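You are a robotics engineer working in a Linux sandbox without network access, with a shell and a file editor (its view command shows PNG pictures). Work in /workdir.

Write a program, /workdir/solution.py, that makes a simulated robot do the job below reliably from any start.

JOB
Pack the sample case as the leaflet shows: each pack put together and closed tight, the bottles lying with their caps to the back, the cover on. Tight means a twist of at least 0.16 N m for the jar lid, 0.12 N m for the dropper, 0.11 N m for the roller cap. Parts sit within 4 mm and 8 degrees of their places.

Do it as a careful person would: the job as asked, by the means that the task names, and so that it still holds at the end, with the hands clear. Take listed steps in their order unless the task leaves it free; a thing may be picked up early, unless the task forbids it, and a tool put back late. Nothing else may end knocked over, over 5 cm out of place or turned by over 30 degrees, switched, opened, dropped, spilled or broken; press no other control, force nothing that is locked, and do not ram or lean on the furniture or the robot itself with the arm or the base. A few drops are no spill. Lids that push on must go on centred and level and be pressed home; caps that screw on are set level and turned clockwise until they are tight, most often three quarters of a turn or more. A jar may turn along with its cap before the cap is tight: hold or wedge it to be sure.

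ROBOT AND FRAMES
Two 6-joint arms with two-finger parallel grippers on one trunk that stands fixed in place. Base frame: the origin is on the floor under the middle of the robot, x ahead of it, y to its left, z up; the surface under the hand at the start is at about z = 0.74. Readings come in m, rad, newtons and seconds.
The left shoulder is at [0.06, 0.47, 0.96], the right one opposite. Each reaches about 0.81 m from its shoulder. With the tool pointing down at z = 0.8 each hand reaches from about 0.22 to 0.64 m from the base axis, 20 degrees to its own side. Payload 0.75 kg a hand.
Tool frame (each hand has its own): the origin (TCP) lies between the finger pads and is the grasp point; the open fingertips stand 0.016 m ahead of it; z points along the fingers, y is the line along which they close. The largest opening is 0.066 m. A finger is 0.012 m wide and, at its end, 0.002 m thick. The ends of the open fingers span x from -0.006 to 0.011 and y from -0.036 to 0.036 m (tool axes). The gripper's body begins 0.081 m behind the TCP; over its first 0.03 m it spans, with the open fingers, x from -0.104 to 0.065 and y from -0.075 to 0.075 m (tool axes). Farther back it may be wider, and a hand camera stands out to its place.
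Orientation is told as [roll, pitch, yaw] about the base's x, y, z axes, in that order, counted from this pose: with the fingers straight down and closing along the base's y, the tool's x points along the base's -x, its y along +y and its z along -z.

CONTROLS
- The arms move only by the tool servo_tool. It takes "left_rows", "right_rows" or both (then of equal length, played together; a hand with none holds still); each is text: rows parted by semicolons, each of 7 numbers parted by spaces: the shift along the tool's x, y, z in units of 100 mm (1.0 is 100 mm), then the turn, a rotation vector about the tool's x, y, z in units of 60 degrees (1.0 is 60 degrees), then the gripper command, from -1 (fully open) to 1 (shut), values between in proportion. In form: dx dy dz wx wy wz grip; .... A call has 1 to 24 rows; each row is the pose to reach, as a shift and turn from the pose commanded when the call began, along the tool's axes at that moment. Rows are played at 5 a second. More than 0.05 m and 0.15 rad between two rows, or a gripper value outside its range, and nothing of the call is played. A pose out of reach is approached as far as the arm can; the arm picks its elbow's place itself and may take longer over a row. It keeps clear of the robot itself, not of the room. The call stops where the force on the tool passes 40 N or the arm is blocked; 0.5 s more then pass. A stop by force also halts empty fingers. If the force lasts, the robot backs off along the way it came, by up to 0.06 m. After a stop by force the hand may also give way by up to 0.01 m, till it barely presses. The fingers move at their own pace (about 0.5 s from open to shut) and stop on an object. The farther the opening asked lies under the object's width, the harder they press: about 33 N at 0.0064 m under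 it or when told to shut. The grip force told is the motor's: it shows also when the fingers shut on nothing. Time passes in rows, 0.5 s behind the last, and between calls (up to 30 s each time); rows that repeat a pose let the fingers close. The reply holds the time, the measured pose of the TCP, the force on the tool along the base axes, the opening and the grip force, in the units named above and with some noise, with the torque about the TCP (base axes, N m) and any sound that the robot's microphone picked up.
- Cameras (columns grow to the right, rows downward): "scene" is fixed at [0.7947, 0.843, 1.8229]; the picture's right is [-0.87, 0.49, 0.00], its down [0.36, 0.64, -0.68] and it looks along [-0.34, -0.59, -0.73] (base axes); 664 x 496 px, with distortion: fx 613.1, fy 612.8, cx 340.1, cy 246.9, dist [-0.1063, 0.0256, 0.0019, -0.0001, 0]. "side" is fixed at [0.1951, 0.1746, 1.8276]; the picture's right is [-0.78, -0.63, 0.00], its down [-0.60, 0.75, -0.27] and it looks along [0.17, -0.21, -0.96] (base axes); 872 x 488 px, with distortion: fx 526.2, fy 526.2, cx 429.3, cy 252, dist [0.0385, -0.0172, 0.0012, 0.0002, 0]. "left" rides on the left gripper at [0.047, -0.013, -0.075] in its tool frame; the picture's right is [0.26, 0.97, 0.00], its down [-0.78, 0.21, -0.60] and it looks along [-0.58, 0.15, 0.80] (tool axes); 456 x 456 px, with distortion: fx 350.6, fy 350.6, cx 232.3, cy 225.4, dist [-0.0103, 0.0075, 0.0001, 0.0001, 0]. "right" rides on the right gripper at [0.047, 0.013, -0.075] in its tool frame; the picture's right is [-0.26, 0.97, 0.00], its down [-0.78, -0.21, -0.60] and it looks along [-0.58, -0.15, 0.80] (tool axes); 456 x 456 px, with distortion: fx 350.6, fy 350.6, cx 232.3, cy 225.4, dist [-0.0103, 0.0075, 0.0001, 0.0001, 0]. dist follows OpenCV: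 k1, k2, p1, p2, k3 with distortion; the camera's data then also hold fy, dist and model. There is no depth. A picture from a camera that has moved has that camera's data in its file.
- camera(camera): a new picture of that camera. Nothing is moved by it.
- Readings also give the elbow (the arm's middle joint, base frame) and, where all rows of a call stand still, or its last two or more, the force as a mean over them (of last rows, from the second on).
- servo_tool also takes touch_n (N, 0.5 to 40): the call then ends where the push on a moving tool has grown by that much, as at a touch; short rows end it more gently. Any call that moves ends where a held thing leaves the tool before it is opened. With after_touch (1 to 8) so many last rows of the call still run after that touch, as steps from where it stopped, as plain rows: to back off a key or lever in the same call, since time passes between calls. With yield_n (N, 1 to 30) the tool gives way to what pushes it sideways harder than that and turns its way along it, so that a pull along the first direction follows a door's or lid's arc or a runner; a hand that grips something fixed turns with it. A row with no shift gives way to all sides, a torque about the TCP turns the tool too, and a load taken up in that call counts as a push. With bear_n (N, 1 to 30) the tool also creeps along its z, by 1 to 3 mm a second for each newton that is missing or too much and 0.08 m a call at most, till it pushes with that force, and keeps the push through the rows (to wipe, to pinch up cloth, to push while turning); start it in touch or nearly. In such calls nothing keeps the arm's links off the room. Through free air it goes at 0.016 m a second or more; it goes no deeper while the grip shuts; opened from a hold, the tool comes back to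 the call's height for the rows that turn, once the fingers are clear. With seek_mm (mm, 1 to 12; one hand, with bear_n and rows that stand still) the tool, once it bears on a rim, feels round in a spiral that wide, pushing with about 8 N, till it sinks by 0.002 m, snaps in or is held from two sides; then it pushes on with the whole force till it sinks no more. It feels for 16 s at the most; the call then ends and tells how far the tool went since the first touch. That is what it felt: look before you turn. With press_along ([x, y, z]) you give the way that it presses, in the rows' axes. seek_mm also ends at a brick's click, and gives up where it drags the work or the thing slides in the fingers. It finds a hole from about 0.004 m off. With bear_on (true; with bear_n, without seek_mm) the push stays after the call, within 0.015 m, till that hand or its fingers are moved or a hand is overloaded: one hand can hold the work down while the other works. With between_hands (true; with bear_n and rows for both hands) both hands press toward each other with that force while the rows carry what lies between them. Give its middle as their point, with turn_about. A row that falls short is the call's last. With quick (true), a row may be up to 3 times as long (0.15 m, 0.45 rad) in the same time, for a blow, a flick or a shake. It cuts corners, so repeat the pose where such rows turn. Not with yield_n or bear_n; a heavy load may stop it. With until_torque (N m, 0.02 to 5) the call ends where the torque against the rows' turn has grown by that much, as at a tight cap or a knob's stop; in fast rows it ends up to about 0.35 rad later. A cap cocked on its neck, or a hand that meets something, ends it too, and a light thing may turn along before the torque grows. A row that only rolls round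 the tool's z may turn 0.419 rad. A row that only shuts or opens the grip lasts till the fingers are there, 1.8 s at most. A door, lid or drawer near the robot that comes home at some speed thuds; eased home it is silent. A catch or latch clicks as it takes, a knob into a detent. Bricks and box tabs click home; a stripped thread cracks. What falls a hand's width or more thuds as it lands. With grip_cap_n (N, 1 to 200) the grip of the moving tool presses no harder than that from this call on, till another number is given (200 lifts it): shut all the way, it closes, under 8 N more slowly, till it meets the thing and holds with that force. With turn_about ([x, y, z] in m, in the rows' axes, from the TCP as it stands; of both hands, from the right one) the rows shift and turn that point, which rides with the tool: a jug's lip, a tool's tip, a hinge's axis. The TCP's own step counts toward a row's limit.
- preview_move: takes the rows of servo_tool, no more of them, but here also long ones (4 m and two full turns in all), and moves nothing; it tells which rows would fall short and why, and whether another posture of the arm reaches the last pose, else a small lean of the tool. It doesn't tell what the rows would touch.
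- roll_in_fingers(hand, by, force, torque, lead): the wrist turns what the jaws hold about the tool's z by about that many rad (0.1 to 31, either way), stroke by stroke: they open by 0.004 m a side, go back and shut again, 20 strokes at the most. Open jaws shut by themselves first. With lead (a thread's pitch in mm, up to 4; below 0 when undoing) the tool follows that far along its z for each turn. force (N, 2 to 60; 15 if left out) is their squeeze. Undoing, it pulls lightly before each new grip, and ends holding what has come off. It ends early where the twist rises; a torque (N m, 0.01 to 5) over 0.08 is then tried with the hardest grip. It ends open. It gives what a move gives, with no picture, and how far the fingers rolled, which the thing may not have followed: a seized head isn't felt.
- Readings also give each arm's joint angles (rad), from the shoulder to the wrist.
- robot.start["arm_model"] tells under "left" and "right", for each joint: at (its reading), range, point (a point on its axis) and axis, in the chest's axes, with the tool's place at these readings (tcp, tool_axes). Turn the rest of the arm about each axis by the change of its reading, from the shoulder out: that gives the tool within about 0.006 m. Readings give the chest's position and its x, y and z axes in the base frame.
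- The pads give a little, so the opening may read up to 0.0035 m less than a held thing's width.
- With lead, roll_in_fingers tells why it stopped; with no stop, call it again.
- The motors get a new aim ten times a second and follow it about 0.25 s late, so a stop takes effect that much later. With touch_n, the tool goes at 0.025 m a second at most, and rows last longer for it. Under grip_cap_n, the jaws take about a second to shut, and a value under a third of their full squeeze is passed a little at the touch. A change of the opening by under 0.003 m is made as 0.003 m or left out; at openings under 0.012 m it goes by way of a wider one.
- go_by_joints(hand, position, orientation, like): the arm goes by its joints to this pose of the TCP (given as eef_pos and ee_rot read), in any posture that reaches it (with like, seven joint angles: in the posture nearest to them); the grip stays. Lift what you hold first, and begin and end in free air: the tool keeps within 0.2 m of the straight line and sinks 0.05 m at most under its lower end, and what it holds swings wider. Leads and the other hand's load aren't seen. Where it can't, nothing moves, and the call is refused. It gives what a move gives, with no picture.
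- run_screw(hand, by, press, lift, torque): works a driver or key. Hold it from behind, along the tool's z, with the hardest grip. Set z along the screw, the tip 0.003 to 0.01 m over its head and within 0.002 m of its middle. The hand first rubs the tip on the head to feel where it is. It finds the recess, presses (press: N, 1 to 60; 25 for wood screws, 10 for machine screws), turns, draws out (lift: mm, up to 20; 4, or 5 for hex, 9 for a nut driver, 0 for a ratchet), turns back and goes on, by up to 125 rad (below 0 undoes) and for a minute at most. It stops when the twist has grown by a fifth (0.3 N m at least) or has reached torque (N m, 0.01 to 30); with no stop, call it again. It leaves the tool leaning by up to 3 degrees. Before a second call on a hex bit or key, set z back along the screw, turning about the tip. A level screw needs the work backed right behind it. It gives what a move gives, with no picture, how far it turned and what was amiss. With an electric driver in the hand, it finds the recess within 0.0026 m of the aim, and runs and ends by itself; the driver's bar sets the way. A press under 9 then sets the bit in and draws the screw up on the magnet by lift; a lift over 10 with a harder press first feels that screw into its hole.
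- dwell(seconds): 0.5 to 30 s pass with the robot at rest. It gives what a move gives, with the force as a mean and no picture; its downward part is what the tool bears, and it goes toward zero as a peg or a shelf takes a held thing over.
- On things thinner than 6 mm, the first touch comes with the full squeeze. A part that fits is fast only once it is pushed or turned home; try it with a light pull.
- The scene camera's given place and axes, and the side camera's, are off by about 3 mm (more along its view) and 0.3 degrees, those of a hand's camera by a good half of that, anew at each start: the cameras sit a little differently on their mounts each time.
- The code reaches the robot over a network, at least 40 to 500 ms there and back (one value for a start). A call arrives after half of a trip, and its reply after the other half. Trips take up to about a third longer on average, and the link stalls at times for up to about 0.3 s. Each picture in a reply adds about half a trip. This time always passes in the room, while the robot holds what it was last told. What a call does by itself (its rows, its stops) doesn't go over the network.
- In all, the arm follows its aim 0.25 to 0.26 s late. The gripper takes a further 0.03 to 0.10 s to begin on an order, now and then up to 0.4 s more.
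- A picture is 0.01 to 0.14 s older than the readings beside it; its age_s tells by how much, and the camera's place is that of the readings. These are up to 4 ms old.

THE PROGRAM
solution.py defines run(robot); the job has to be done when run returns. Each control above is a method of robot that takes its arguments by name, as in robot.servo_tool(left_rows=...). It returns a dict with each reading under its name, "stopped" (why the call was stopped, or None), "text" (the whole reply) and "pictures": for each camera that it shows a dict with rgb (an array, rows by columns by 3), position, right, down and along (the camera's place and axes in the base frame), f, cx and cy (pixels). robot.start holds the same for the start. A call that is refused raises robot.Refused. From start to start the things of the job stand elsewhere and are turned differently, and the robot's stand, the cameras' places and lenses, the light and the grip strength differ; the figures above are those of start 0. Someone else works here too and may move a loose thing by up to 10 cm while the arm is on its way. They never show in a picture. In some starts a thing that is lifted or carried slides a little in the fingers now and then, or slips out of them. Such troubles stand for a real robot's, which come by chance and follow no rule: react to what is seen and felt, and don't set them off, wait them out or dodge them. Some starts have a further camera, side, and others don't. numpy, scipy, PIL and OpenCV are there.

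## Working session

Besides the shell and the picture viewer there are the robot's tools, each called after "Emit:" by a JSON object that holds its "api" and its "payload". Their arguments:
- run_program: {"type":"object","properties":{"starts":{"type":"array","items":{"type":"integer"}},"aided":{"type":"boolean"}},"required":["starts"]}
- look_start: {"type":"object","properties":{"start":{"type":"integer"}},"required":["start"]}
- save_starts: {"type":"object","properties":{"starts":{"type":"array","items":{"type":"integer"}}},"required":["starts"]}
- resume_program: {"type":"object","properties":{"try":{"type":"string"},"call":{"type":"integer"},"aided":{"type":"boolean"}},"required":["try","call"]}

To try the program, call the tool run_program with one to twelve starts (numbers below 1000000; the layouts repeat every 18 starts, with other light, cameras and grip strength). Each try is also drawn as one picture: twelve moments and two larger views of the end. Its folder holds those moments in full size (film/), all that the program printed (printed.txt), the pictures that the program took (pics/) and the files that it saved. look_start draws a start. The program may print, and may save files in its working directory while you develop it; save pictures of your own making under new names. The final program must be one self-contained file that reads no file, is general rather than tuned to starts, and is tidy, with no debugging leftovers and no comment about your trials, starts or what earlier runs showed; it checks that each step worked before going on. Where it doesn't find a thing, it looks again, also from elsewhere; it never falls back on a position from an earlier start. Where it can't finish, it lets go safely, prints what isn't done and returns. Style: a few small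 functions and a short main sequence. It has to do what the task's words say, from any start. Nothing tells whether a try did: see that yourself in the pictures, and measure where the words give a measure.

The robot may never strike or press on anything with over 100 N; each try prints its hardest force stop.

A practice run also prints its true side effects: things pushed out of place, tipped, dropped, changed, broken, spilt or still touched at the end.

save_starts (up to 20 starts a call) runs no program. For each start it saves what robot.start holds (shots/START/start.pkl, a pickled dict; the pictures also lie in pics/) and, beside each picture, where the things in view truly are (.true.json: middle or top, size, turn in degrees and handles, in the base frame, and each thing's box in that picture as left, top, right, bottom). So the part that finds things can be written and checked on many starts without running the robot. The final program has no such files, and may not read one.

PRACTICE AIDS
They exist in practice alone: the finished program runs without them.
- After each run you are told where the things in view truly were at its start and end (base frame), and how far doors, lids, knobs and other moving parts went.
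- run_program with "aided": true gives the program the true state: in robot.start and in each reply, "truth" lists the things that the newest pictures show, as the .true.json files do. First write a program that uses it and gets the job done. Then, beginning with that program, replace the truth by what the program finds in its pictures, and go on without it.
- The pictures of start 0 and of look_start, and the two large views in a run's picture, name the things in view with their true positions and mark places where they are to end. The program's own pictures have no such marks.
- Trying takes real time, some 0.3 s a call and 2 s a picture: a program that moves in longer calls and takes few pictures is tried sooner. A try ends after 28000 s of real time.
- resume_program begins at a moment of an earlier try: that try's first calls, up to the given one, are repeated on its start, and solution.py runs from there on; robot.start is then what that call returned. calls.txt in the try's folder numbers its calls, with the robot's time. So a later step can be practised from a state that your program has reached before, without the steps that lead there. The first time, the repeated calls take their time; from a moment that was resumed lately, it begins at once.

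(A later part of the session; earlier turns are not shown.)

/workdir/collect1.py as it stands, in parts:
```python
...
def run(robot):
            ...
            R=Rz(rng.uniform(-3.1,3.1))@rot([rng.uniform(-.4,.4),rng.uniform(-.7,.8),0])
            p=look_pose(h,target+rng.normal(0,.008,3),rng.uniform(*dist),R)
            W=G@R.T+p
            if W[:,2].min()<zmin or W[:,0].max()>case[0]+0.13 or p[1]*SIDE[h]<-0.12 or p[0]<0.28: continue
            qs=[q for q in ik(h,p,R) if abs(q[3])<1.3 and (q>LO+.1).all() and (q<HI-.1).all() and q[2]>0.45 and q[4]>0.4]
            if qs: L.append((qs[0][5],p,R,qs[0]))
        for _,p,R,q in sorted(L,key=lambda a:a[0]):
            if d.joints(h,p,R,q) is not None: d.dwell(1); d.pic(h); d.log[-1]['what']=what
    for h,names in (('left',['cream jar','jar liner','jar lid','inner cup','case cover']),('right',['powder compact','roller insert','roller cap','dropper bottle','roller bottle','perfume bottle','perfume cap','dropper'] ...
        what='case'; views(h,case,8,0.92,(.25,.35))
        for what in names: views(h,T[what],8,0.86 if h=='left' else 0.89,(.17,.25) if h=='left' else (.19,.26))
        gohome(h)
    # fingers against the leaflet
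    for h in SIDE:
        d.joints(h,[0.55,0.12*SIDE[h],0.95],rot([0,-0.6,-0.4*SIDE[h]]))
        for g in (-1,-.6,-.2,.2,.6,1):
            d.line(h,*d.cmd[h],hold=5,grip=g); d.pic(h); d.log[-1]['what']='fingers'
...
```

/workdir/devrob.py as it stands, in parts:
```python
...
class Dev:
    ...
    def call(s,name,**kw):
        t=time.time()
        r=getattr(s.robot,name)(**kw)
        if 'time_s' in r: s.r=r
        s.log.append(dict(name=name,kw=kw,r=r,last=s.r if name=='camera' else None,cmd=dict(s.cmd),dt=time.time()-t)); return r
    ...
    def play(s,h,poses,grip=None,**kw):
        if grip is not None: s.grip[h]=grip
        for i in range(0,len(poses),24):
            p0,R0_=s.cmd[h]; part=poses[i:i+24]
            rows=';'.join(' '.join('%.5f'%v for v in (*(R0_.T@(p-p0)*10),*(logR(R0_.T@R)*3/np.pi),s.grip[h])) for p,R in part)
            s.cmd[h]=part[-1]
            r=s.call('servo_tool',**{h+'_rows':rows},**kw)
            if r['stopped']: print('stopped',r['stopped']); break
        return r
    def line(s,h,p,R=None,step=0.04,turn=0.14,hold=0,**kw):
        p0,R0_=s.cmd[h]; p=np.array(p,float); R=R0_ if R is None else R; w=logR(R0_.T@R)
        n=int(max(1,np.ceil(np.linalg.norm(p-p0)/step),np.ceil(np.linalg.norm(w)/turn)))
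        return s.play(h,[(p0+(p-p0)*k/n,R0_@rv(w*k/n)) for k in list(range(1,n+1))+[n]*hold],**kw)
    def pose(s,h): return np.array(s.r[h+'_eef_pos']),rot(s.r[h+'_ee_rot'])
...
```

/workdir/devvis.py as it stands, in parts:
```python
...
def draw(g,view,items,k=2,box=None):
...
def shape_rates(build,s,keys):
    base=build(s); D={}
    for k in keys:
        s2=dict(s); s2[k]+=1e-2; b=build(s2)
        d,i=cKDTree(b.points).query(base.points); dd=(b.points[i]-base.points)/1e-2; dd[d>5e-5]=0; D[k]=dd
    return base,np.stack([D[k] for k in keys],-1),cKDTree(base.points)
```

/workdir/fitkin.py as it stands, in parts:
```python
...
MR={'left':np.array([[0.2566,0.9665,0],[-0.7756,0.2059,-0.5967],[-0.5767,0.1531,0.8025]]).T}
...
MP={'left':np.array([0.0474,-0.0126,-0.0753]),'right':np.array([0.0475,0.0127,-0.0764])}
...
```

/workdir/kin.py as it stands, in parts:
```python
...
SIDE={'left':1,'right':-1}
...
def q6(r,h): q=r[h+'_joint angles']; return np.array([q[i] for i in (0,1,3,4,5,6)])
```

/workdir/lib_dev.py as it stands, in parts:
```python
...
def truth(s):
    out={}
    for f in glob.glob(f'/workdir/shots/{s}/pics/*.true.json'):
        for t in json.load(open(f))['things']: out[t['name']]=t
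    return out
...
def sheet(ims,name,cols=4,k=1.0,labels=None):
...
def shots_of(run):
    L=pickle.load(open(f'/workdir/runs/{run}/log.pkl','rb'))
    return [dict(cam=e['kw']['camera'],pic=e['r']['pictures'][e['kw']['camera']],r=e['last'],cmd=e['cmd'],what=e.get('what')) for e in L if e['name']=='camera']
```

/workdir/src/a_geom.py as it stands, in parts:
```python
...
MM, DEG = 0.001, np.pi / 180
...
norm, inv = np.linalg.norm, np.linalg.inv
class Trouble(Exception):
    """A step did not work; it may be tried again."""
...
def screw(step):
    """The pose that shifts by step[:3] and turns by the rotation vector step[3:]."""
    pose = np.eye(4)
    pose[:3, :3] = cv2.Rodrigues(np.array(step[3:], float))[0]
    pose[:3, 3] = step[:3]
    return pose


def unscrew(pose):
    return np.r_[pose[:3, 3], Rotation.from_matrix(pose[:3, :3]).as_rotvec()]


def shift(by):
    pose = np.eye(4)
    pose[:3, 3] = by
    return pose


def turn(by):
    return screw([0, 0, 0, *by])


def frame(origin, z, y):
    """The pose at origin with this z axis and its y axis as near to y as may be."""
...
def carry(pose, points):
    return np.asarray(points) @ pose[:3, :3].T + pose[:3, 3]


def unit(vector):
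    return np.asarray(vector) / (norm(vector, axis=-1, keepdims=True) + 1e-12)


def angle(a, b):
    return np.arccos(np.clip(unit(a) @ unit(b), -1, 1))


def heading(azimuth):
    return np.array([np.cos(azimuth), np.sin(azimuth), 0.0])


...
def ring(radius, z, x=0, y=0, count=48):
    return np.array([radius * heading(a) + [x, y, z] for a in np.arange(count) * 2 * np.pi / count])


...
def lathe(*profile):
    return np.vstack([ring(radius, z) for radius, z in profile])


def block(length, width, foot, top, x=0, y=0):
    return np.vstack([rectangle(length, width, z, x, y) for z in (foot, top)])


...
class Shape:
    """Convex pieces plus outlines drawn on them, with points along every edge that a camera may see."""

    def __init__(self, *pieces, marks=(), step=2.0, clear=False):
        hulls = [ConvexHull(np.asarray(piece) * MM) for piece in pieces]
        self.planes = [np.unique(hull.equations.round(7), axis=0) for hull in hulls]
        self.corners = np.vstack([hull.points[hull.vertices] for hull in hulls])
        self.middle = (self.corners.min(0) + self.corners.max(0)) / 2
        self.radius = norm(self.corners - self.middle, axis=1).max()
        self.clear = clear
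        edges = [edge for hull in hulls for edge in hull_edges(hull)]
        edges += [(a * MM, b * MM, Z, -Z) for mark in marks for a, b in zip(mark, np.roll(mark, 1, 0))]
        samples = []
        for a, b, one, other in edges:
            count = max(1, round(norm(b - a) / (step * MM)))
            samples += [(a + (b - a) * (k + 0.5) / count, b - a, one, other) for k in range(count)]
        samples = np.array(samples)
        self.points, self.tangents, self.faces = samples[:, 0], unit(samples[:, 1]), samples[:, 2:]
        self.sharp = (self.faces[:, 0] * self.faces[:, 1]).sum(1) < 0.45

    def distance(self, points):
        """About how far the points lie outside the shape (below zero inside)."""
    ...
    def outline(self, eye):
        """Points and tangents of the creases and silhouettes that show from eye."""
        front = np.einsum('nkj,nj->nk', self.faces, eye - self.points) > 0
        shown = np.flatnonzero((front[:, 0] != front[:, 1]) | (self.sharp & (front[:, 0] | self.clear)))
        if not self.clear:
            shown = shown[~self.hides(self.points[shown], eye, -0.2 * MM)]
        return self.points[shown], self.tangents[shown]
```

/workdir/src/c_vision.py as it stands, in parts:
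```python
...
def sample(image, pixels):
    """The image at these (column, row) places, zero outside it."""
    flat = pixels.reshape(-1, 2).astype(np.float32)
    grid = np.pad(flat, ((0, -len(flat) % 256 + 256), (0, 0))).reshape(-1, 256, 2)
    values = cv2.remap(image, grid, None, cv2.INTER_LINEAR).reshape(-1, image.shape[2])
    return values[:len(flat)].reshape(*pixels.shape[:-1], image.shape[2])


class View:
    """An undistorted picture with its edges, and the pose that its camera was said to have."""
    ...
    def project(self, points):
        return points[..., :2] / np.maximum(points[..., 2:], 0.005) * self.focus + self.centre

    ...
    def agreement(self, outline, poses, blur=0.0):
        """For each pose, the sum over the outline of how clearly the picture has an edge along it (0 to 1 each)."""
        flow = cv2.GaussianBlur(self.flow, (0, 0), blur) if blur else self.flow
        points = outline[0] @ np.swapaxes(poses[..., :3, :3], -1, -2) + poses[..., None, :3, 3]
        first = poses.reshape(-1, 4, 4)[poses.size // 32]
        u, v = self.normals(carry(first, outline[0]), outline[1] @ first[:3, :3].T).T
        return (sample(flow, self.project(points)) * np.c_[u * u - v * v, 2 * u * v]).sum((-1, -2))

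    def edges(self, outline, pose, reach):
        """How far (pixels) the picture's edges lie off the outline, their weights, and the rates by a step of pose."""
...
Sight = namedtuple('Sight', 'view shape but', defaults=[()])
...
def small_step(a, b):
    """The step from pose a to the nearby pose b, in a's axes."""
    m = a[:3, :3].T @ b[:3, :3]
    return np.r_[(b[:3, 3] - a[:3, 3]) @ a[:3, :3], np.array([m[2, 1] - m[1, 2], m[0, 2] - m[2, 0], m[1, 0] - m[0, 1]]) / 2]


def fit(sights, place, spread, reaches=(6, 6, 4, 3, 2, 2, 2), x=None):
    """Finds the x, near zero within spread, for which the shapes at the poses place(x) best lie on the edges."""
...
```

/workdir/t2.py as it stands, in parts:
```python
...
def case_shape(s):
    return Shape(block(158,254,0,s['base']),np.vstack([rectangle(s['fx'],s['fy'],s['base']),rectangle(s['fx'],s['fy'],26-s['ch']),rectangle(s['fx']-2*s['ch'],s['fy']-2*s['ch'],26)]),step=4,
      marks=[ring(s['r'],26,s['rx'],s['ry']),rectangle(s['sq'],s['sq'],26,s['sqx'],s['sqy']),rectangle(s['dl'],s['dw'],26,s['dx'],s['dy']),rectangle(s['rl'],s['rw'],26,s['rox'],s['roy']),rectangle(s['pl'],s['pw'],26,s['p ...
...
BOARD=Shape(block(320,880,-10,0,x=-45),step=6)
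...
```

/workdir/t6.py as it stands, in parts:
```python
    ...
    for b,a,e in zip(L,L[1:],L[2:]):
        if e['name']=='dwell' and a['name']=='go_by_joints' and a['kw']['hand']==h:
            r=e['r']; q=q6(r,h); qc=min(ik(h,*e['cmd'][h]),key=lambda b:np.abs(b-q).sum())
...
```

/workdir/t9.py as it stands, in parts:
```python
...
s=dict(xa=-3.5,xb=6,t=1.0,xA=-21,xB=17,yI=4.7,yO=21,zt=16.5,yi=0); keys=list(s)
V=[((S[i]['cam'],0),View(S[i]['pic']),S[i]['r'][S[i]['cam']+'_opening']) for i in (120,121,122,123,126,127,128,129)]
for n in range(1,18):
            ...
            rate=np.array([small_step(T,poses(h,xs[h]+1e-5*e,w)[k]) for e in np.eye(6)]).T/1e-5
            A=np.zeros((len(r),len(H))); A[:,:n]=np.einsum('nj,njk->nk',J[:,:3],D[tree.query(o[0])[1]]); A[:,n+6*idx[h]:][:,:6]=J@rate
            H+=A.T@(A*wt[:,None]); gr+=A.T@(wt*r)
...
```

```bash
cd /workdir; cat > src/b_kin.py <<'E'


# ---------------------------------------------------------------- the arms' geometry

UPPER_ARM, FOREARM, HAND = np.array([0.05955, 0, 0.3]), 0.3, 0.2
LOWEST = np.array([-3.054, -1.815, -1.536, -3.054, -1.833, -3.054])
HIGHEST = np.array([3.054, 1.222, 1.536, 3.054, 2.199, 3.054])
TO_ELBOW, TO_WRIST, TO_TOOL = shift(UPPER_ARM), shift(X * FOREARM), frame(X * HAND, X, Y)
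DOWN = frame([0, 0, 0], -Z, Y)


def links(q):
    """The poses of upper arm, forearm and tool, seen from the shoulder."""
    upper = turn(Z * q[0]) @ turn(Y * q[1])
    fore = upper @ TO_ELBOW @ turn(Y * q[2])
    return upper, fore, fore @ TO_WRIST @ turn(X * q[3]) @ turn(Y * q[4]) @ turn(X * q[5]) @ TO_TOOL


def postures(pose):
    """The joint angles (none, or one set for each way of the wrist) that put the tool there, seen from the shoulder."""
    wrist = pose[:3, 3] - pose[:3, 2] * HAND
    far, upper = norm(wrist), norm(UPPER_ARM)
    if not 0.1 < far < upper + FOREARM:
        return []
    rise = np.arcsin(wrist[2] / far)
    waist = np.arctan2(wrist[1], wrist[0])
    shoulder = angle(UPPER_ARM, X) - rise - np.arccos((upper ** 2 + far ** 2 - FOREARM ** 2) / (2 * upper * far))
    slope = np.arccos((FOREARM ** 2 + far ** 2 - upper ** 2) / (2 * FOREARM * far)) - rise
    m = (turn(Z * waist) @ turn(Y * slope))[:3, :3].T @ pose[:3, :3] @ TO_TOOL[:3, :3].T
    return [np.array([waist, shoulder, slope - shoulder, np.arctan2(way * m[1, 0], -way * m[2, 0]),
                      way * np.arccos(np.clip(m[0, 0], -1, 1)), np.arctan2(way * m[0, 1], way * m[0, 2])])
            for way in (1, -1)]


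def jacobian(q):
    """The step of the tool, in its own axes, for a turn of each joint."""
    tool = links(q)[2]
    return np.array([small_step(tool, links(q + 1e-5 * joint)[2]) for joint in np.eye(6)]).T / 1e-5


def sag_and_slack(q):
    """How far each soft joint hangs off its command, and how far its friction lets it trail to either side."""
    upper, fore, tool = links(q)
    outward = heading(q[0])
    load = (9.05 * fore[:3, 3] + 12.5 * carry(fore, X * FOREARM) + 0.7 * tool[:3, 2]) @ outward
    sag = [0, 3.18 * load, 6 * fore[:3, 0] @ outward, 0, 0, 0]
    return np.array(sag) / 1000, np.array([2.4, 10 + 1.1 * load, 6, 3, 3.5, 3.5]) / 1000
E
python3 - <<'E'
import re
s=open('/workdir/src/c_vision.py').read()
m=re.search(r'def small_step.*?\n\n\n',s,re.S); s=s.replace(m.group(0),''); open('/workdir/src/c_vision.py','w').write(s)
a=open('/workdir/src/a_geom.py').read()
a=a.replace('def shift(by):',m.group(0)+'def shift(by):'); open('/workdir/src/a_geom.py','w').write(a)
E
cat > t11.py <<'E'
from devvis import *
g=load('a_geom','b_kin','c_vision'); globals().update({k:v for k,v in g.items() if k[0]!='_'})
import kin,time
from fitkin import MR,MP
from t2 import case_shape,BOARD
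CASE=case_shape(dict(base=6,fx=144,fy=240,ch=1.2,r=27.2,rx=34,ry=84,sq=48.5,sqx=-38,sqy=84,dl=108,dw=35.5,dx=0,dy=18,rl=82.5,rw=22.8,rox=0,roy=-29,pl=90,pw=42.4,px=0,py=-83))
M={h:np.r_[np.c_[MR[h],MP[h]],[[0,0,0,1]]] for h in MR}
def inner(h,q): s=-kin.SIDE[h]; return q*[s,1,1,s,1,s]-[0,0,np.pi/2,0,0,0]
def cam(h,v,x): return shift(kin.shoulder(h))@screw(x[6:12])@links(v.q+x[:6])[2]@v.rest@screw(x[12:18])
def mk(s):
    h=s['cam']; v=View(s['pic']); v.q=inner(h,kin.q6(s['r'],h)); v.rest=inv(shift(kin.shoulder(h))@links(v.q)[2])@v.told; v.h=h; return v
def calibrate(h,V,W):
    x=np.zeros(18); spread=np.r_[[.03]*6,[.006]*3,[.006]*3,[.002]*3,[.004]*3]
    G=np.array([screw([0,0,0,i,j,0]) for i in np.arange(-.08,.081,.006) for j in np.arange(-.08,.081,.006)])
    Ts=[];I=[]
    for v in V:
        T=inv(v.told)@W; v.blockers=[('case',CASE,T,0)]; o=v.outline(CASE,T,('case',)); T=G[v.agreement(o,G@T,1.5).argmax()]@T
        f=fit([Sight(v,CASE,('case',)),Sight(v,BOARD)],lambda x:[screw(x)@T]*2,[.01]*3+[.05]*3,(8,8,6,4,3,2,2,2)); Ts.append(screw(f.x)@T); I.append(f.match[0]/f.count[0]); v.blockers=[('case',CASE,Ts[-1],0)]
    from scipy.optimize import least_squares
    res=lambda x:np.r_[np.concatenate([small_step(T,inv(cam(h,v,x))@W)/[.001,.001,.001,.004,.004,.004] for v,T in zip(V,Ts)]),x/spread]
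    x=least_squares(res,x,loss='soft_l1').x
    print(h,np.round(I,2),res(x)[:6*len(V)].reshape(-1,6).std(0).round(2))
    f=fit([Sight(v,sh,b) for v in V for sh,b in ((CASE,('case',)),(BOARD,()))],lambda x:[T for v in V for T in [inv(cam(h,v,x))@W]*2],spread,(3,2,2),x)
    print((f.x*1000).round(1),(f.spread*1000).round(1),sep='\n'); return f.x
if __name__=='__main__':
    S=shots_of('005_start0'); W=shift([0.547,0.02,0.75]); X_={}
    for h in M: X_[h]=calibrate(h,[mk(s) for s in S if s['cam']==h and s['what']=='case'],W)
    pickle.dump(X_,open('cal005.pkl','wb'))
E
time python3 t11.py
```

```text
left [0.58 0.69 0.68 0.8  0.79 0.7  0.65 0.64] [0.13 0.05 0.25 0.29 0.88 0.19]
[ 0.3  2.4  0.8 -7.3 -2.1 11.7  1.7  1.5 -0.5 -4.  -3.4  0.   0.2  0.2  1.2 -2.6 -1.1 -1.2]
[6.  3.  0.8 0.4 0.2 4.  0.5 0.5 0.4 1.7 1.8 5.9 0.2 0.2 0.4 0.4 2.4 3.2]
right [0.58 0.59 0.62 0.68 0.7  0.76 0.7  0.63] [0.27 0.18 0.41 0.33 0.41 0.18]
[ 7.3 -6.8  5.6 -6.4 13.5 -1.8  6.8 -1.4 -4.1 -1.6 -2.7  0.3  0.7 -1.1 -4.8 -2.8  0.8  2.1]
[6.1 3.8 1.2 0.3 0.5 4.2 0.8 0.8 0.6 2.4 2.2 5.9 0.3 0.2 0.4 0.5 2.4 3.2]
real	0m2.181s
user	0m1.991s
sys	0m0.233s
```

```bash
cd /workdir; cat > t12.py <<'E'
from t11 import *
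S=shots_of('005_start0'); X_=pickle.load(open('cal005.pkl','rb')); T0=truth(0)
B={
'cream jar':(lambda s:Shape(lathe((s['R'],0),(s['R'],s['h'])),lathe((s['r'],s['h']),(s['r'],32)),marks=[ring(s['ri'],32),ring(s['rb'],s['zb'])],clear=True),dict(R=25.3,h=21,r=23.3,ri=21,rb=20.5,zb=3)),
'jar liner':(lambda s:Shape(lathe((s['R'],s['h']),(s['R'],s['H']))),dict(R=23,h=5.5,H=8)),
'jar lid':(lambda s:Shape(lathe((s['R'],0),(s['R'],s['H']))),dict(R=26.5,H=17)),
'inner cup':(lambda s:Shape(lathe((s['r'],0),(s['r'],s['h'])),lathe((s['R'],s['h']),(s['R'],s['H'])),marks=[ring(s['ri'],s['H'])]),dict(r=20,h=25,R=23,H=28,ri=17.5)),
'powder compact':(lambda s:Shape(block(s['w'],s['w'],0,s['H']),marks=[ring(s['a'],s['H']),ring(s['b'],s['H'])]),dict(w=46,H=18,a=10.5,b=12.5)),
'roller insert':(lambda s:Shape(lathe((s['r0'],0),(s['r'],s['h'])),lathe((s['R'],s['h']),(s['R'],s['H'])),step=1),dict(r0=5,r=5.3,h=8,R=7.4,H=16)),
'roller cap':(lambda s:Shape(lathe((s['R'],0),(s['R'],s['H']))),dict(R=10,H=27)),
'dropper bottle':(lambda s:Shape(lathe((s['R'],0),(s['R'],s['h']),(s['r'],s['h2'])),lathe((s['r'],s['h2']),(s['r'],s['H'])),marks=[ring(s['ri'],s['H'])]),dict(R=16,h=54,h2=62,r=9,H=76,ri=6)),
'roller bottle':(lambda s:Shape(lathe((s['R'],0),(s['R'],s['h'])),lathe((s['r'],s['h']),(s['r'],s['H'])),marks=[ring(s['ri'],s['H'])]),dict(R=10,h=52,r=7.5,H=63,ri=5.5)),
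'perfume bottle':(lambda s:Shape(block(s['l'],s['w'],0,s['h']),lathe((s['R'],s['h']),(s['R'],s['h2'])),lathe((s['r'],s['h2']),(s['r'],s['H']))),dict(l=40,w=24,h=60,R=9,h2=72,r=6,H=82)),
'perfume cap':(lambda s:Shape(lathe((s['R'],0),(s['R'],s['H']))),dict(R=11.5,H=27)),
'dropper':(lambda s:Shape(lathe((s['R'],52),(s['R'],s['h'])),lathe((s['r'],s['h']),(s['r'],s['H']-s['r']),(s['r']*.87,s['H']-s['r']*.5),(s['r']*.5,s['H']-s['r']*.13),(0.5,s['H']))),dict(R=11.5,h=68,r=6.5,H=94)),
'case cover':(lambda s:Shape(block(s['l'],s['w'],0,s['h']),lathe((s['R'],s['h']),(s['R'],s['H'])),clear=True,step=4),dict(l=248,w=152,h=56,R=11,H=74)),
}
ims=[]
for name in (sys.argv[1:] or B):
    build,s=B[name]; keys=list(s); t=T0[name]; V=[mk(a) for a in S if a['what']==name]; h=V[0].h; C=[inv(cam(h,v,X_[h])) for v in V]
    W=shift(t['centre'])@turn(Z*t['yaw']*DEG)@turn(Y*t['tilt']*DEG)@shift([0,0,-t['size'][2]/2]); sh=build(s)
    if t['tilt']: 
        G=[shift(t['centre'])@turn(Z*a)@turn(Y*90*DEG)@shift([0,0,-t['size'][2]/2]) for a in np.arange(0,360,10)*DEG]
        W=max(G,key=lambda W:sum(v.agreement(v.outline(sh,c@W),(c@W)[None],1.5)[0] for v,c in zip(V,C)))
    E=[np.zeros(2) for v in V]; n=len(keys)
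    for it in range(8):
        sh,D,tree=shape_rates(build,s,keys); H=np.diag(np.r_[np.ones(n)*.3,1e4,1e4,1e6 if not t['tilt'] else 1e4,[1e6 if not t['tilt'] else 10]*2,10,[1/.002**2]*(2*len(V))]); gr=np.zeros(len(H)); gr[n+6:]=-np.concatenate(E)/.002**2
        for i,(v,c) in enumerate(zip(V,C)):
            T=turn([*E[i],0])@c@W; o=v.outline(sh,T); r,w,J=v.edges(o,T,[6,5,4,3,3,2,2,2][it]); A=np.zeros((len(r),len(H)))
            A[:,:n]=np.einsum('nj,njk->nk',J[:,:3],D[tree.query(o[0])[1]]); A[:,n:n+6]=J
            A[:,n+6+2*i:][:,:2]=J@np.array([small_step(T,turn(e*1e-5)@T) for e in (X,Y)]).T/1e-5
            H+=A.T@(A*w[:,None]); gr+=A.T@(w*r)
        d=np.linalg.solve(H,gr); W=W@screw(d[n:n+6]); E=[e+d[n+6+2*i:][:2] for i,e in enumerate(E)]
        for k,x in zip(keys,d): s[k]+=x
    print(name,{k:round(float(v),1) for k,v in s.items()},np.sqrt(np.diag(inv(H)))[:n].round(1),((carry(W,[0,0,t['size'][2]/2])-t['centre'])*1000).round(1),W[:3,2].round(2),(np.std(E)*1000).round(1))
    sh=build(s); o=np.argsort([abs(unit(carry(c@W,sh.middle))@(c@W)[:3,2]) for c in C])
    for i in o[:2]:
        T=turn([*E[i],0])@C[i]@W; m=carry(T,sh.middle); hh=sh.radius*1.15/m[2]*350; k=150/hh
        ims.append(draw(g,V[i],[(sh,T)],k,(*V[i].project(m),hh)))
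sheet(ims,'a',6)
E
time python3 t12.py
```

```text
cream jar {'R': 26.3, 'h': 22.2, 'r': 23.8, 'ri': 23.7, 'rb': 21.4, 'zb': 4.9} [0.1 0.2 0.  0.1 0.1 0.3] [ 0.6 -0.1  0.7] [-0.01  0.01  1.  ] 1.6
jar liner {'R': 23.6, 'h': 7.4, 'H': 7.6} [0.1 0.9 0.9] [ 0.8 -0.1  0.5] [-0.  0.  1.] 0.5
jar lid {'R': 26.5, 'H': 18.5} [0.1 0.4] [ 0.9  0.1 -0.8] [0. 0. 1.] 0.8
inner cup {'r': 18.4, 'h': 33.7, 'R': 23.8, 'H': 34.0, 'ri': 18.4} [0.  0.4 0.  0.3 0. ] [ 0.4  0.2 -5.1] [ 0. -0.  1.] 0.8
powder compact {'w': 44.8, 'H': 19.5, 'a': 10.9, 'b': 13.1} [0.1 0.4 0.  0. ] [ 1.  -0.9 -1.4] [-0.  0.  1.] 0.9
roller insert {'r0': 6.4, 'r': 7.8, 'h': 3.7, 'R': 8.5, 'H': 14.0} [0.3 0.3 0.1 0.1 0.1] [-0.2  2.2  0.9] [-0.17  0.98 -0.03] 1.8
roller cap {'R': 10.0, 'H': 26.8} [0.1 0.1] [ 1.  -0.3 -0.1] [-0.88  0.48 -0.01] 1.1
dropper bottle {'R': 16.3, 'h': 51.6, 'h2': 61.8, 'r': 8.8, 'H': 77.1, 'ri': 7.9} [0.1 0.6 0.6 0.  0.4 0.1] [ 1.4 -1.2 -0.5] [-0.  0.  1.] 0.8
roller bottle {'R': 9.7, 'h': 49.9, 'r': 7.4, 'H': 64.9, 'ri': 7.2} [0.  0.5 0.  0.4 0. ] [ 1.5 -0.7 -0.5] [-0.01 -0.    1.  ] 2.1
perfume bottle {'l': 39.4, 'w': 23.3, 'h': 57.6, 'R': 8.2, 'h2': 69.3, 'r': 5.6, 'H': 79.8} [0.1 0.1 0.3 0.  0.3 0.  0.3] [2.1 0.6 1.6] [-0. -0.  1.] 1.0
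perfume cap {'R': 11.3, 'H': 26.2} [0.  0.5] [1.8 0.7 1.8] [0. 0. 1.] 0.7
dropper {'R': 11.5, 'h': 70.0, 'r': 6.9, 'H': 95.3} [0.  0.2 0.  0.2] [1.1 0.5 0.3] [-0.  0.  1.] 1.3
case cover {'l': 247.3, 'w': 152.1, 'h': 55.6, 'R': 11.6, 'H': 74.6} [0.3 0.2 0.4 0.  0.5] [ 0.6 -0.3 -1. ] [0.   0.01 1.  ] 2.3
real	0m11.916s
user	0m11.841s
sys	0m0.397s
```

View /workdir/view/a.png

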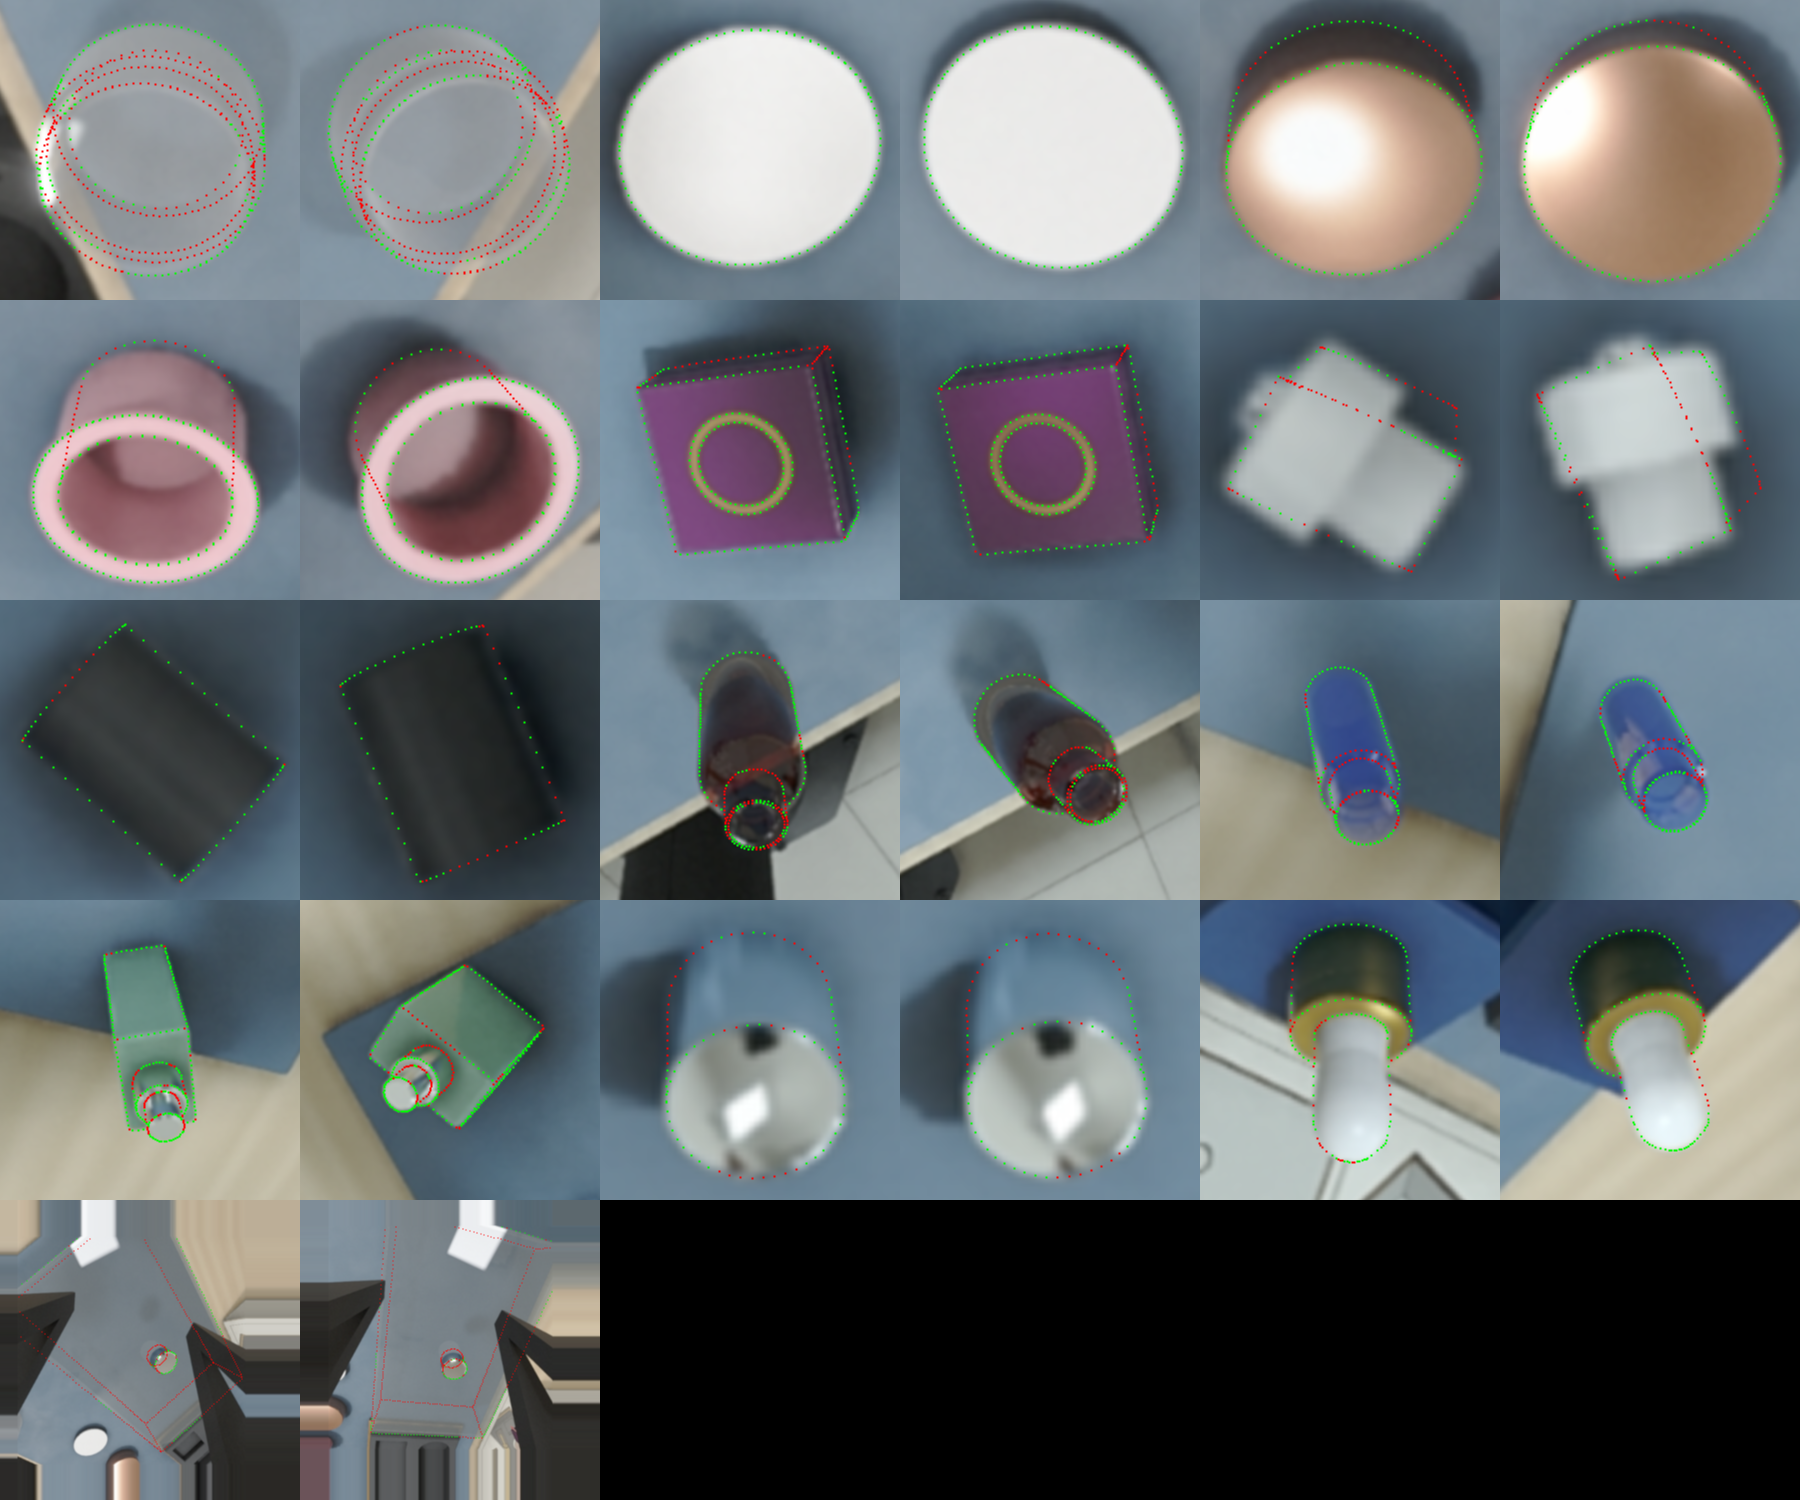

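```bash
cd /workdir; cat > t13.py <<'E'
from t11 import *
S=shots_of('005_start0'); X_=pickle.load(open('cal005.pkl','rb'))
def tool(h,r,x): return shift(kin.shoulder(h))@screw(x[6:12])@links(inner(h,kin.q6(r,h))+x[:6])[2]
ims=[]
for i,plane in ((132,'yz'),(134,'xz'),(138,'xz'),(136,'yz')):
    v=mk(S[i]); T=inv(cam('left',v,X_['left']))@tool('right',S[i]['r'],X_['right'])
    a,z=np.meshgrid(np.arange(-130,130,.45),np.arange(30,-230,-.45))
    P=np.stack([a,0*a,z] if plane=='xz' else [0*a,a,z],-1)*MM
    im=gam(np.clip(sample(v.rgb,v.project(carry(T,P))),0,255),.5)
    for k in range(-120,130,20): cv2.line(im,(int((k+130)/.45),0),(int((k+130)/.45),600),(255,255,0) if k else (255,0,0),1)
    for k in range(20,-230,-20): cv2.line(im,(0,int((30-k)/.45)),(600,int((30-k)/.45)),(255,255,0) if k else (255,0,0),1)
    ims.append(im)
sheet(ims,'a',2,1,['132 yz','134 xz','138 xz','136 yz'])
L=pickle.load(open('runs/005_start0/log.pkl','rb')); R=[e['r'] for e in L if 'time_s' in e['r']][20:60]
print(np.std([r['right_eef_pos'] for r in R],0)*1000,np.std([r['right_ee_rot'] for r in R],0)*1000,np.std([r['right_joint angles'] for r in R],0)*1000,np.std([r['right_force'] for r in R],0),np.std([r['right_wrist_torque'] for r in R],0))
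E
python3 t13.py
```

```text
[0.26803684 0.10532687 0.35262409] [0.83516465 1.32074789 0.        ] [0.46837485 1.89720189 0.         0.         0.         0.91651514 0.        ] [0.75292762 0.54415071 0.53101318] [0.02037155 0.02162753 0.02537716]
```

View /workdir/view/a.png

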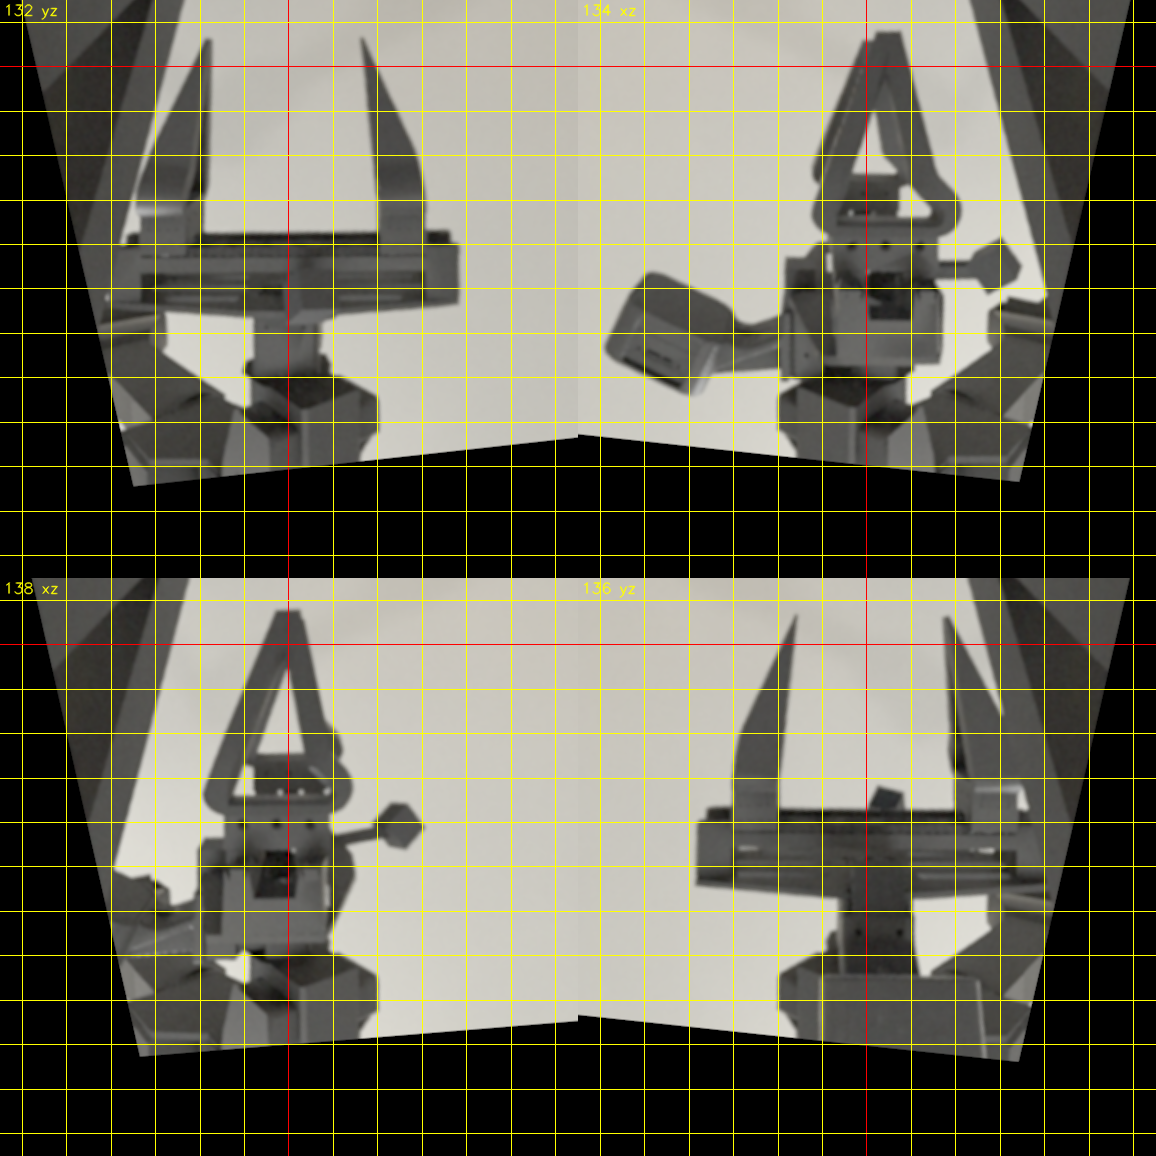

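```bash
cd /workdir; cat >> src/b_kin.py <<'E'


def finger(side, back):
    """The corners (mm) of a shut finger, from its tip back to the sections given as (z, x from, x to, y from, y to)."""
    sections = [(16.4, -1.6, 8.4, 0.2, 2.0), (-39, -21.1, 19.5, 5.4, 25.8), *back]
    return np.array([(x, side * y, z) for z, x0, x1, y0, y1 in sections for x in (x0, x1) for y in (y0, y1)])


def finger_balls():
    """Balls (x, y, z, radius) that fill the shut finger on the side of +y."""
    rows = []
    for z, count in ((15.5, 4), (12, 4), (8, 4), (3, 3), (-4, 3), (-13, 3), (-25, 2), (-41, 2), (-62, 3)):
        x0, x1, y0, y1 = (np.interp(-z, (-16.4, 39, 62), ends) for ends in
                          ((-1.6, -21, -32), (8.4, 19.5, 32), (0.2, 5.4, 6), (2, 26, 28)))
        radius = (y1 - y0) / 2
        rows += [(x, y0 + radius, z, radius) for x in np.linspace(x0 + radius, x1 - radius, count)]
    return np.array(rows) * MM


FINGER_TIPS = [Shape(finger(side, []), step=1.5, cut=-30) for side in (1, -1)]
FINGERS = [Shape(finger(side, []), finger(side, [(-52, -28, 31, 5.5, 28), (-76, -32, 30, 6, 28)])[4:], step=9)
           for side in (1, -1)]
PALM = Shape(block(60, 154, -114, -76), block(84, 84, -230, -114), block(80, 46, -150, -90, x=-76), step=30)
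FINGER_BALLS = finger_balls()
PALM_BALLS = np.array([(x, y, -96, 21) for x in (-12, 12) for y in (-60, -36, -12, 12, 36, 60)]
                      + [(53, y, -82, 15) for y in (-13, 13)] + [(-86, y, -118, 29) for y in (-5, 5)]
                      + [(-45, 0, -122, 20), (0, 0, -130, 36), (0, 0, -165, 45), (0, 0, -200, 45)]) * MM
FOREARM_BALLS = np.array([(x, 0, 0, 45) for x in np.arange(0, 300, 50)]) * MM
CAMERA = {side: frame([0.0474, -0.0126 * side, -0.0758 + 0.0006 * side], [-0.5767, 0.1531 * side, 0.8025],
                      [-0.7756, 0.2059 * side, -0.5967]) for side in (1, -1)}
E
python3 - <<'E'
a=open('/workdir/src/a_geom.py').read()
a=a.replace("""    def __init__(self, *pieces, marks=(), step=2.0, clear=False):""","""    def __init__(self, *pieces, marks=(), step=2.0, clear=False, cut=-np.inf):""")
a=a.replace("""        samples = np.array(samples)
""","""        samples = np.array([row for row in samples if row[0][2] > cut * MM])
""")
a=a.replace("""        self.sharp = (self.faces[:, 0] * self.faces[:, 1]).sum(1) < 0.45
""","""        self.sharp = (self.faces[:, 0] * self.faces[:, 1]).sum(1) < 0.45
        self.skin = self.points[np.unique((self.points / (self.radius / 4)).round(), axis=0, return_index=True)[1]]
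""")
open('/workdir/src/a_geom.py','w').write(a)
E
cat > src/d_arm.py <<'E'


# ---------------------------------------------------------------- an arm

WIDEST = 0.0661
ERROR_SPREAD = np.r_[[0.03] * 6, [0.01, 0.01, 0.005, 0.006, 0.006, 0.02], 0.0012, 0.0012, 0.0025, [0.004] * 3]


class Arm:
    """One arm: its readings, their calibration, and motion that makes up for sag and friction.

    Joint angles (q) are as the motors read them. `errors` holds what lies between them and the truth:
    six joint offsets, a step of the shoulder and a step of the camera on its mount.
    """

    def __init__(self, cell, name, side):
        self.cell, self.name, self.side = cell, name, side
        self.shoulder = shift([0.06, 0.47 * side, 0.96])
        self.signs = np.array([-side, 1, 1, -side, 1, -side])
        self.errors = np.zeros(18)
        self.held = None
        self.grip = WIDEST
        self.read(cell.robot.start)
        self.goal, self.leaning, self.trim, self.order = self.q, np.zeros(6), np.zeros(6), None

    def read(self, reply):
        q = np.delete(reply[self.name + '_joint angles'], 2) * self.signs - [0, 0, np.pi / 2, 0, 0, 0]
        told = shift(reply[self.name + '_eef_pos'])
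        told[:3, :3] = Rotation.from_euler('xyz', reply[self.name + '_ee_rot']).as_matrix() @ DOWN[:3, :3]
        weights = np.repeat([8.0, 1.5], 3)
        rates, rest = jacobian(q) * weights[:, None], small_step(self.shoulder @ links(q)[2], told) * weights
        self.q = q + np.linalg.solve(rates.T @ rates + np.eye(6), rates.T @ rest)
        self.opening = reply[self.name + '_opening']
        self.force, self.torque = np.array(reply[self.name + '_force']), np.array(reply[self.name + '_wrist_torque'])

    def tool(self, q, errors=None):
        errors = self.errors if errors is None else errors
        return self.shoulder @ screw(errors[6:12]) @ links(q + errors[:6])[2]

    @property
    def pose(self):
        return self.tool(self.q)

    @property
    def aim(self):
        return self.tool(self.goal)

    @property
    def mount(self):
        return CAMERA[self.side] @ screw(self.errors[12:])

    def postures(self, pose, margin=0.06):
        found = [q - self.errors[:6] for q in postures(inv(self.shoulder @ screw(self.errors[6:12])) @ pose)]
        return [q for q in found if (q > LOWEST + margin).all() and (q < HIGHEST - margin).all() and q[2] > -1.15]

    def line(self, q, poses):
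        """The joint angles along these poses, going on from q; None where the arm cannot follow them."""
        path = []
        for pose in poses:
            near = [found for found in self.postures(pose, 0.02) if abs(found - q).max() < 0.45]
            if not near:
                return None
            q = near[0]
            path.append(q)
        return path

    def balls(self, q, opening=None, load=None):
        """Balls (x, y, z, radius) that fill forearm and hand; load adds points (tool frame) of what it holds."""
        _, fore, tool = (self.shoulder @ screw(self.errors[6:12]) @ link for link in links(q + self.errors[:6]))
        one = FINGER_BALLS + [0, (self.opening if opening is None else opening) / 2, 0, 0]
        hand = np.vstack([one, one * [1, -1, 1, 1], PALM_BALLS] + ([] if load is None else [np.c_[load, 0 * load[:, 0]]]))
        return np.vstack([np.c_[carry(pose, balls[:, :3]), balls[:, 3]] for pose, balls in
                          ((fore, FOREARM_BALLS), (tool, hand))])

    def pieces(self, opening=None, fingers=FINGERS):
        """The fingers as (shape, pose in the tool's frame)."""
        half = (self.opening if opening is None else opening) / 2
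        return [(shape, shift(Y * half * side)) for shape, side in zip(fingers, (1, -1))]

    def command(self, q):
        """The pose to order so that the joints come to rest at q, coming from the last goal."""
        sag, slack = sag_and_slack(q)
        self.leaning = np.clip(self.leaning + (q - self.goal) / 0.0015, -1, 1)
        self.goal = q
        return self.shoulder @ links(q - sag + 0.9 * slack * self.leaning + self.trim)[2]

    def swing(self, q):
        """Goes straight in joint space."""
        self.trim = np.zeros(6)
        self.order = self.command(q)
        like = np.insert((q + [0, 0, np.pi / 2, 0, 0, 0]) * self.signs, 2, 0)
        turned = Rotation.from_matrix(self.order[:3, :3] @ DOWN[:3, :3]).as_euler('xyz')
        self.cell.call('go_by_joints', hand=self.name, position=self.order[:3, 3].tolist(),
                       orientation=turned.tolist(), like=like.tolist())

    def play(self, path, **options):
        """Plays one row for each set of joint angles."""
        for first in range(0, len(path), 20):
            orders = [self.command(q) for q in path[first:first + 20]]
            rows = [[*unscrew(inv(self.order) @ order) * np.repeat([10, 3 / np.pi], 3), 1 - 2 * self.grip / WIDEST]
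                    for order in orders]
            text = ';'.join(' '.join(f'{number:.5f}' for number in row) for row in rows)
            self.order = orders[-1]
            reply = self.cell.call('servo_tool', **{self.name + '_rows': text}, **options)
            if reply['stopped']:
                self.swing(self.q)
                raise Trouble(f'the {self.name} arm was stopped: {reply["stopped"]}')

    def follow(self, poses):
        path = self.line(self.goal, poses)
        if path is None:
            raise Trouble(f'the {self.name} arm cannot reach there')
        self.play(path)

    def move(self, pose, speed=0.1):
        """Goes in a straight line."""
        self.follow(steps(self.aim, pose, speed / 5))

    def settle(self, within=0.5 * MM, tries=5, free=None):
        """Trims the command till the tool is at its goal; an error along `free` (tool axes) is left alone."""
        rates = jacobian(self.goal)
        for _ in range(tries):
            error = rates @ (self.goal - self.q)
            if free is not None:
                error[:3] -= free * (error[:3] @ free)
            if norm(error[:3]) < within and norm(error[3:]) < 0.008 + 4 * within:
                return
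            scale = np.repeat([1, 0.1], 3)
            weighted = rates * scale[:, None]
            change = np.linalg.solve(weighted.T @ weighted + 1e-4 * np.eye(6), weighted.T @ (error * scale))
            turning = abs(change) * norm(weighted, axis=0) > 0.4 * within
            self.leaning[turning] = np.sign(change[turning])
            self.trim += change * turning
            self.play([self.goal])

    def set_grip(self, opening):
        self.grip = float(np.clip(opening, 0, WIDEST))
        self.play([self.goal] * 2)


def steps(start, end, length=0.02, turned=0.12):
    """Poses along the straight way from start (left out) to end."""
    step = unscrew(inv(start) @ end)
    count = int(max(norm(step[:3]) / length, norm(step[3:]) / turned)) + 1
    return [start @ screw(step * (k + 1) / count) for k in range(count)]
E
```

```text
(no output)
```

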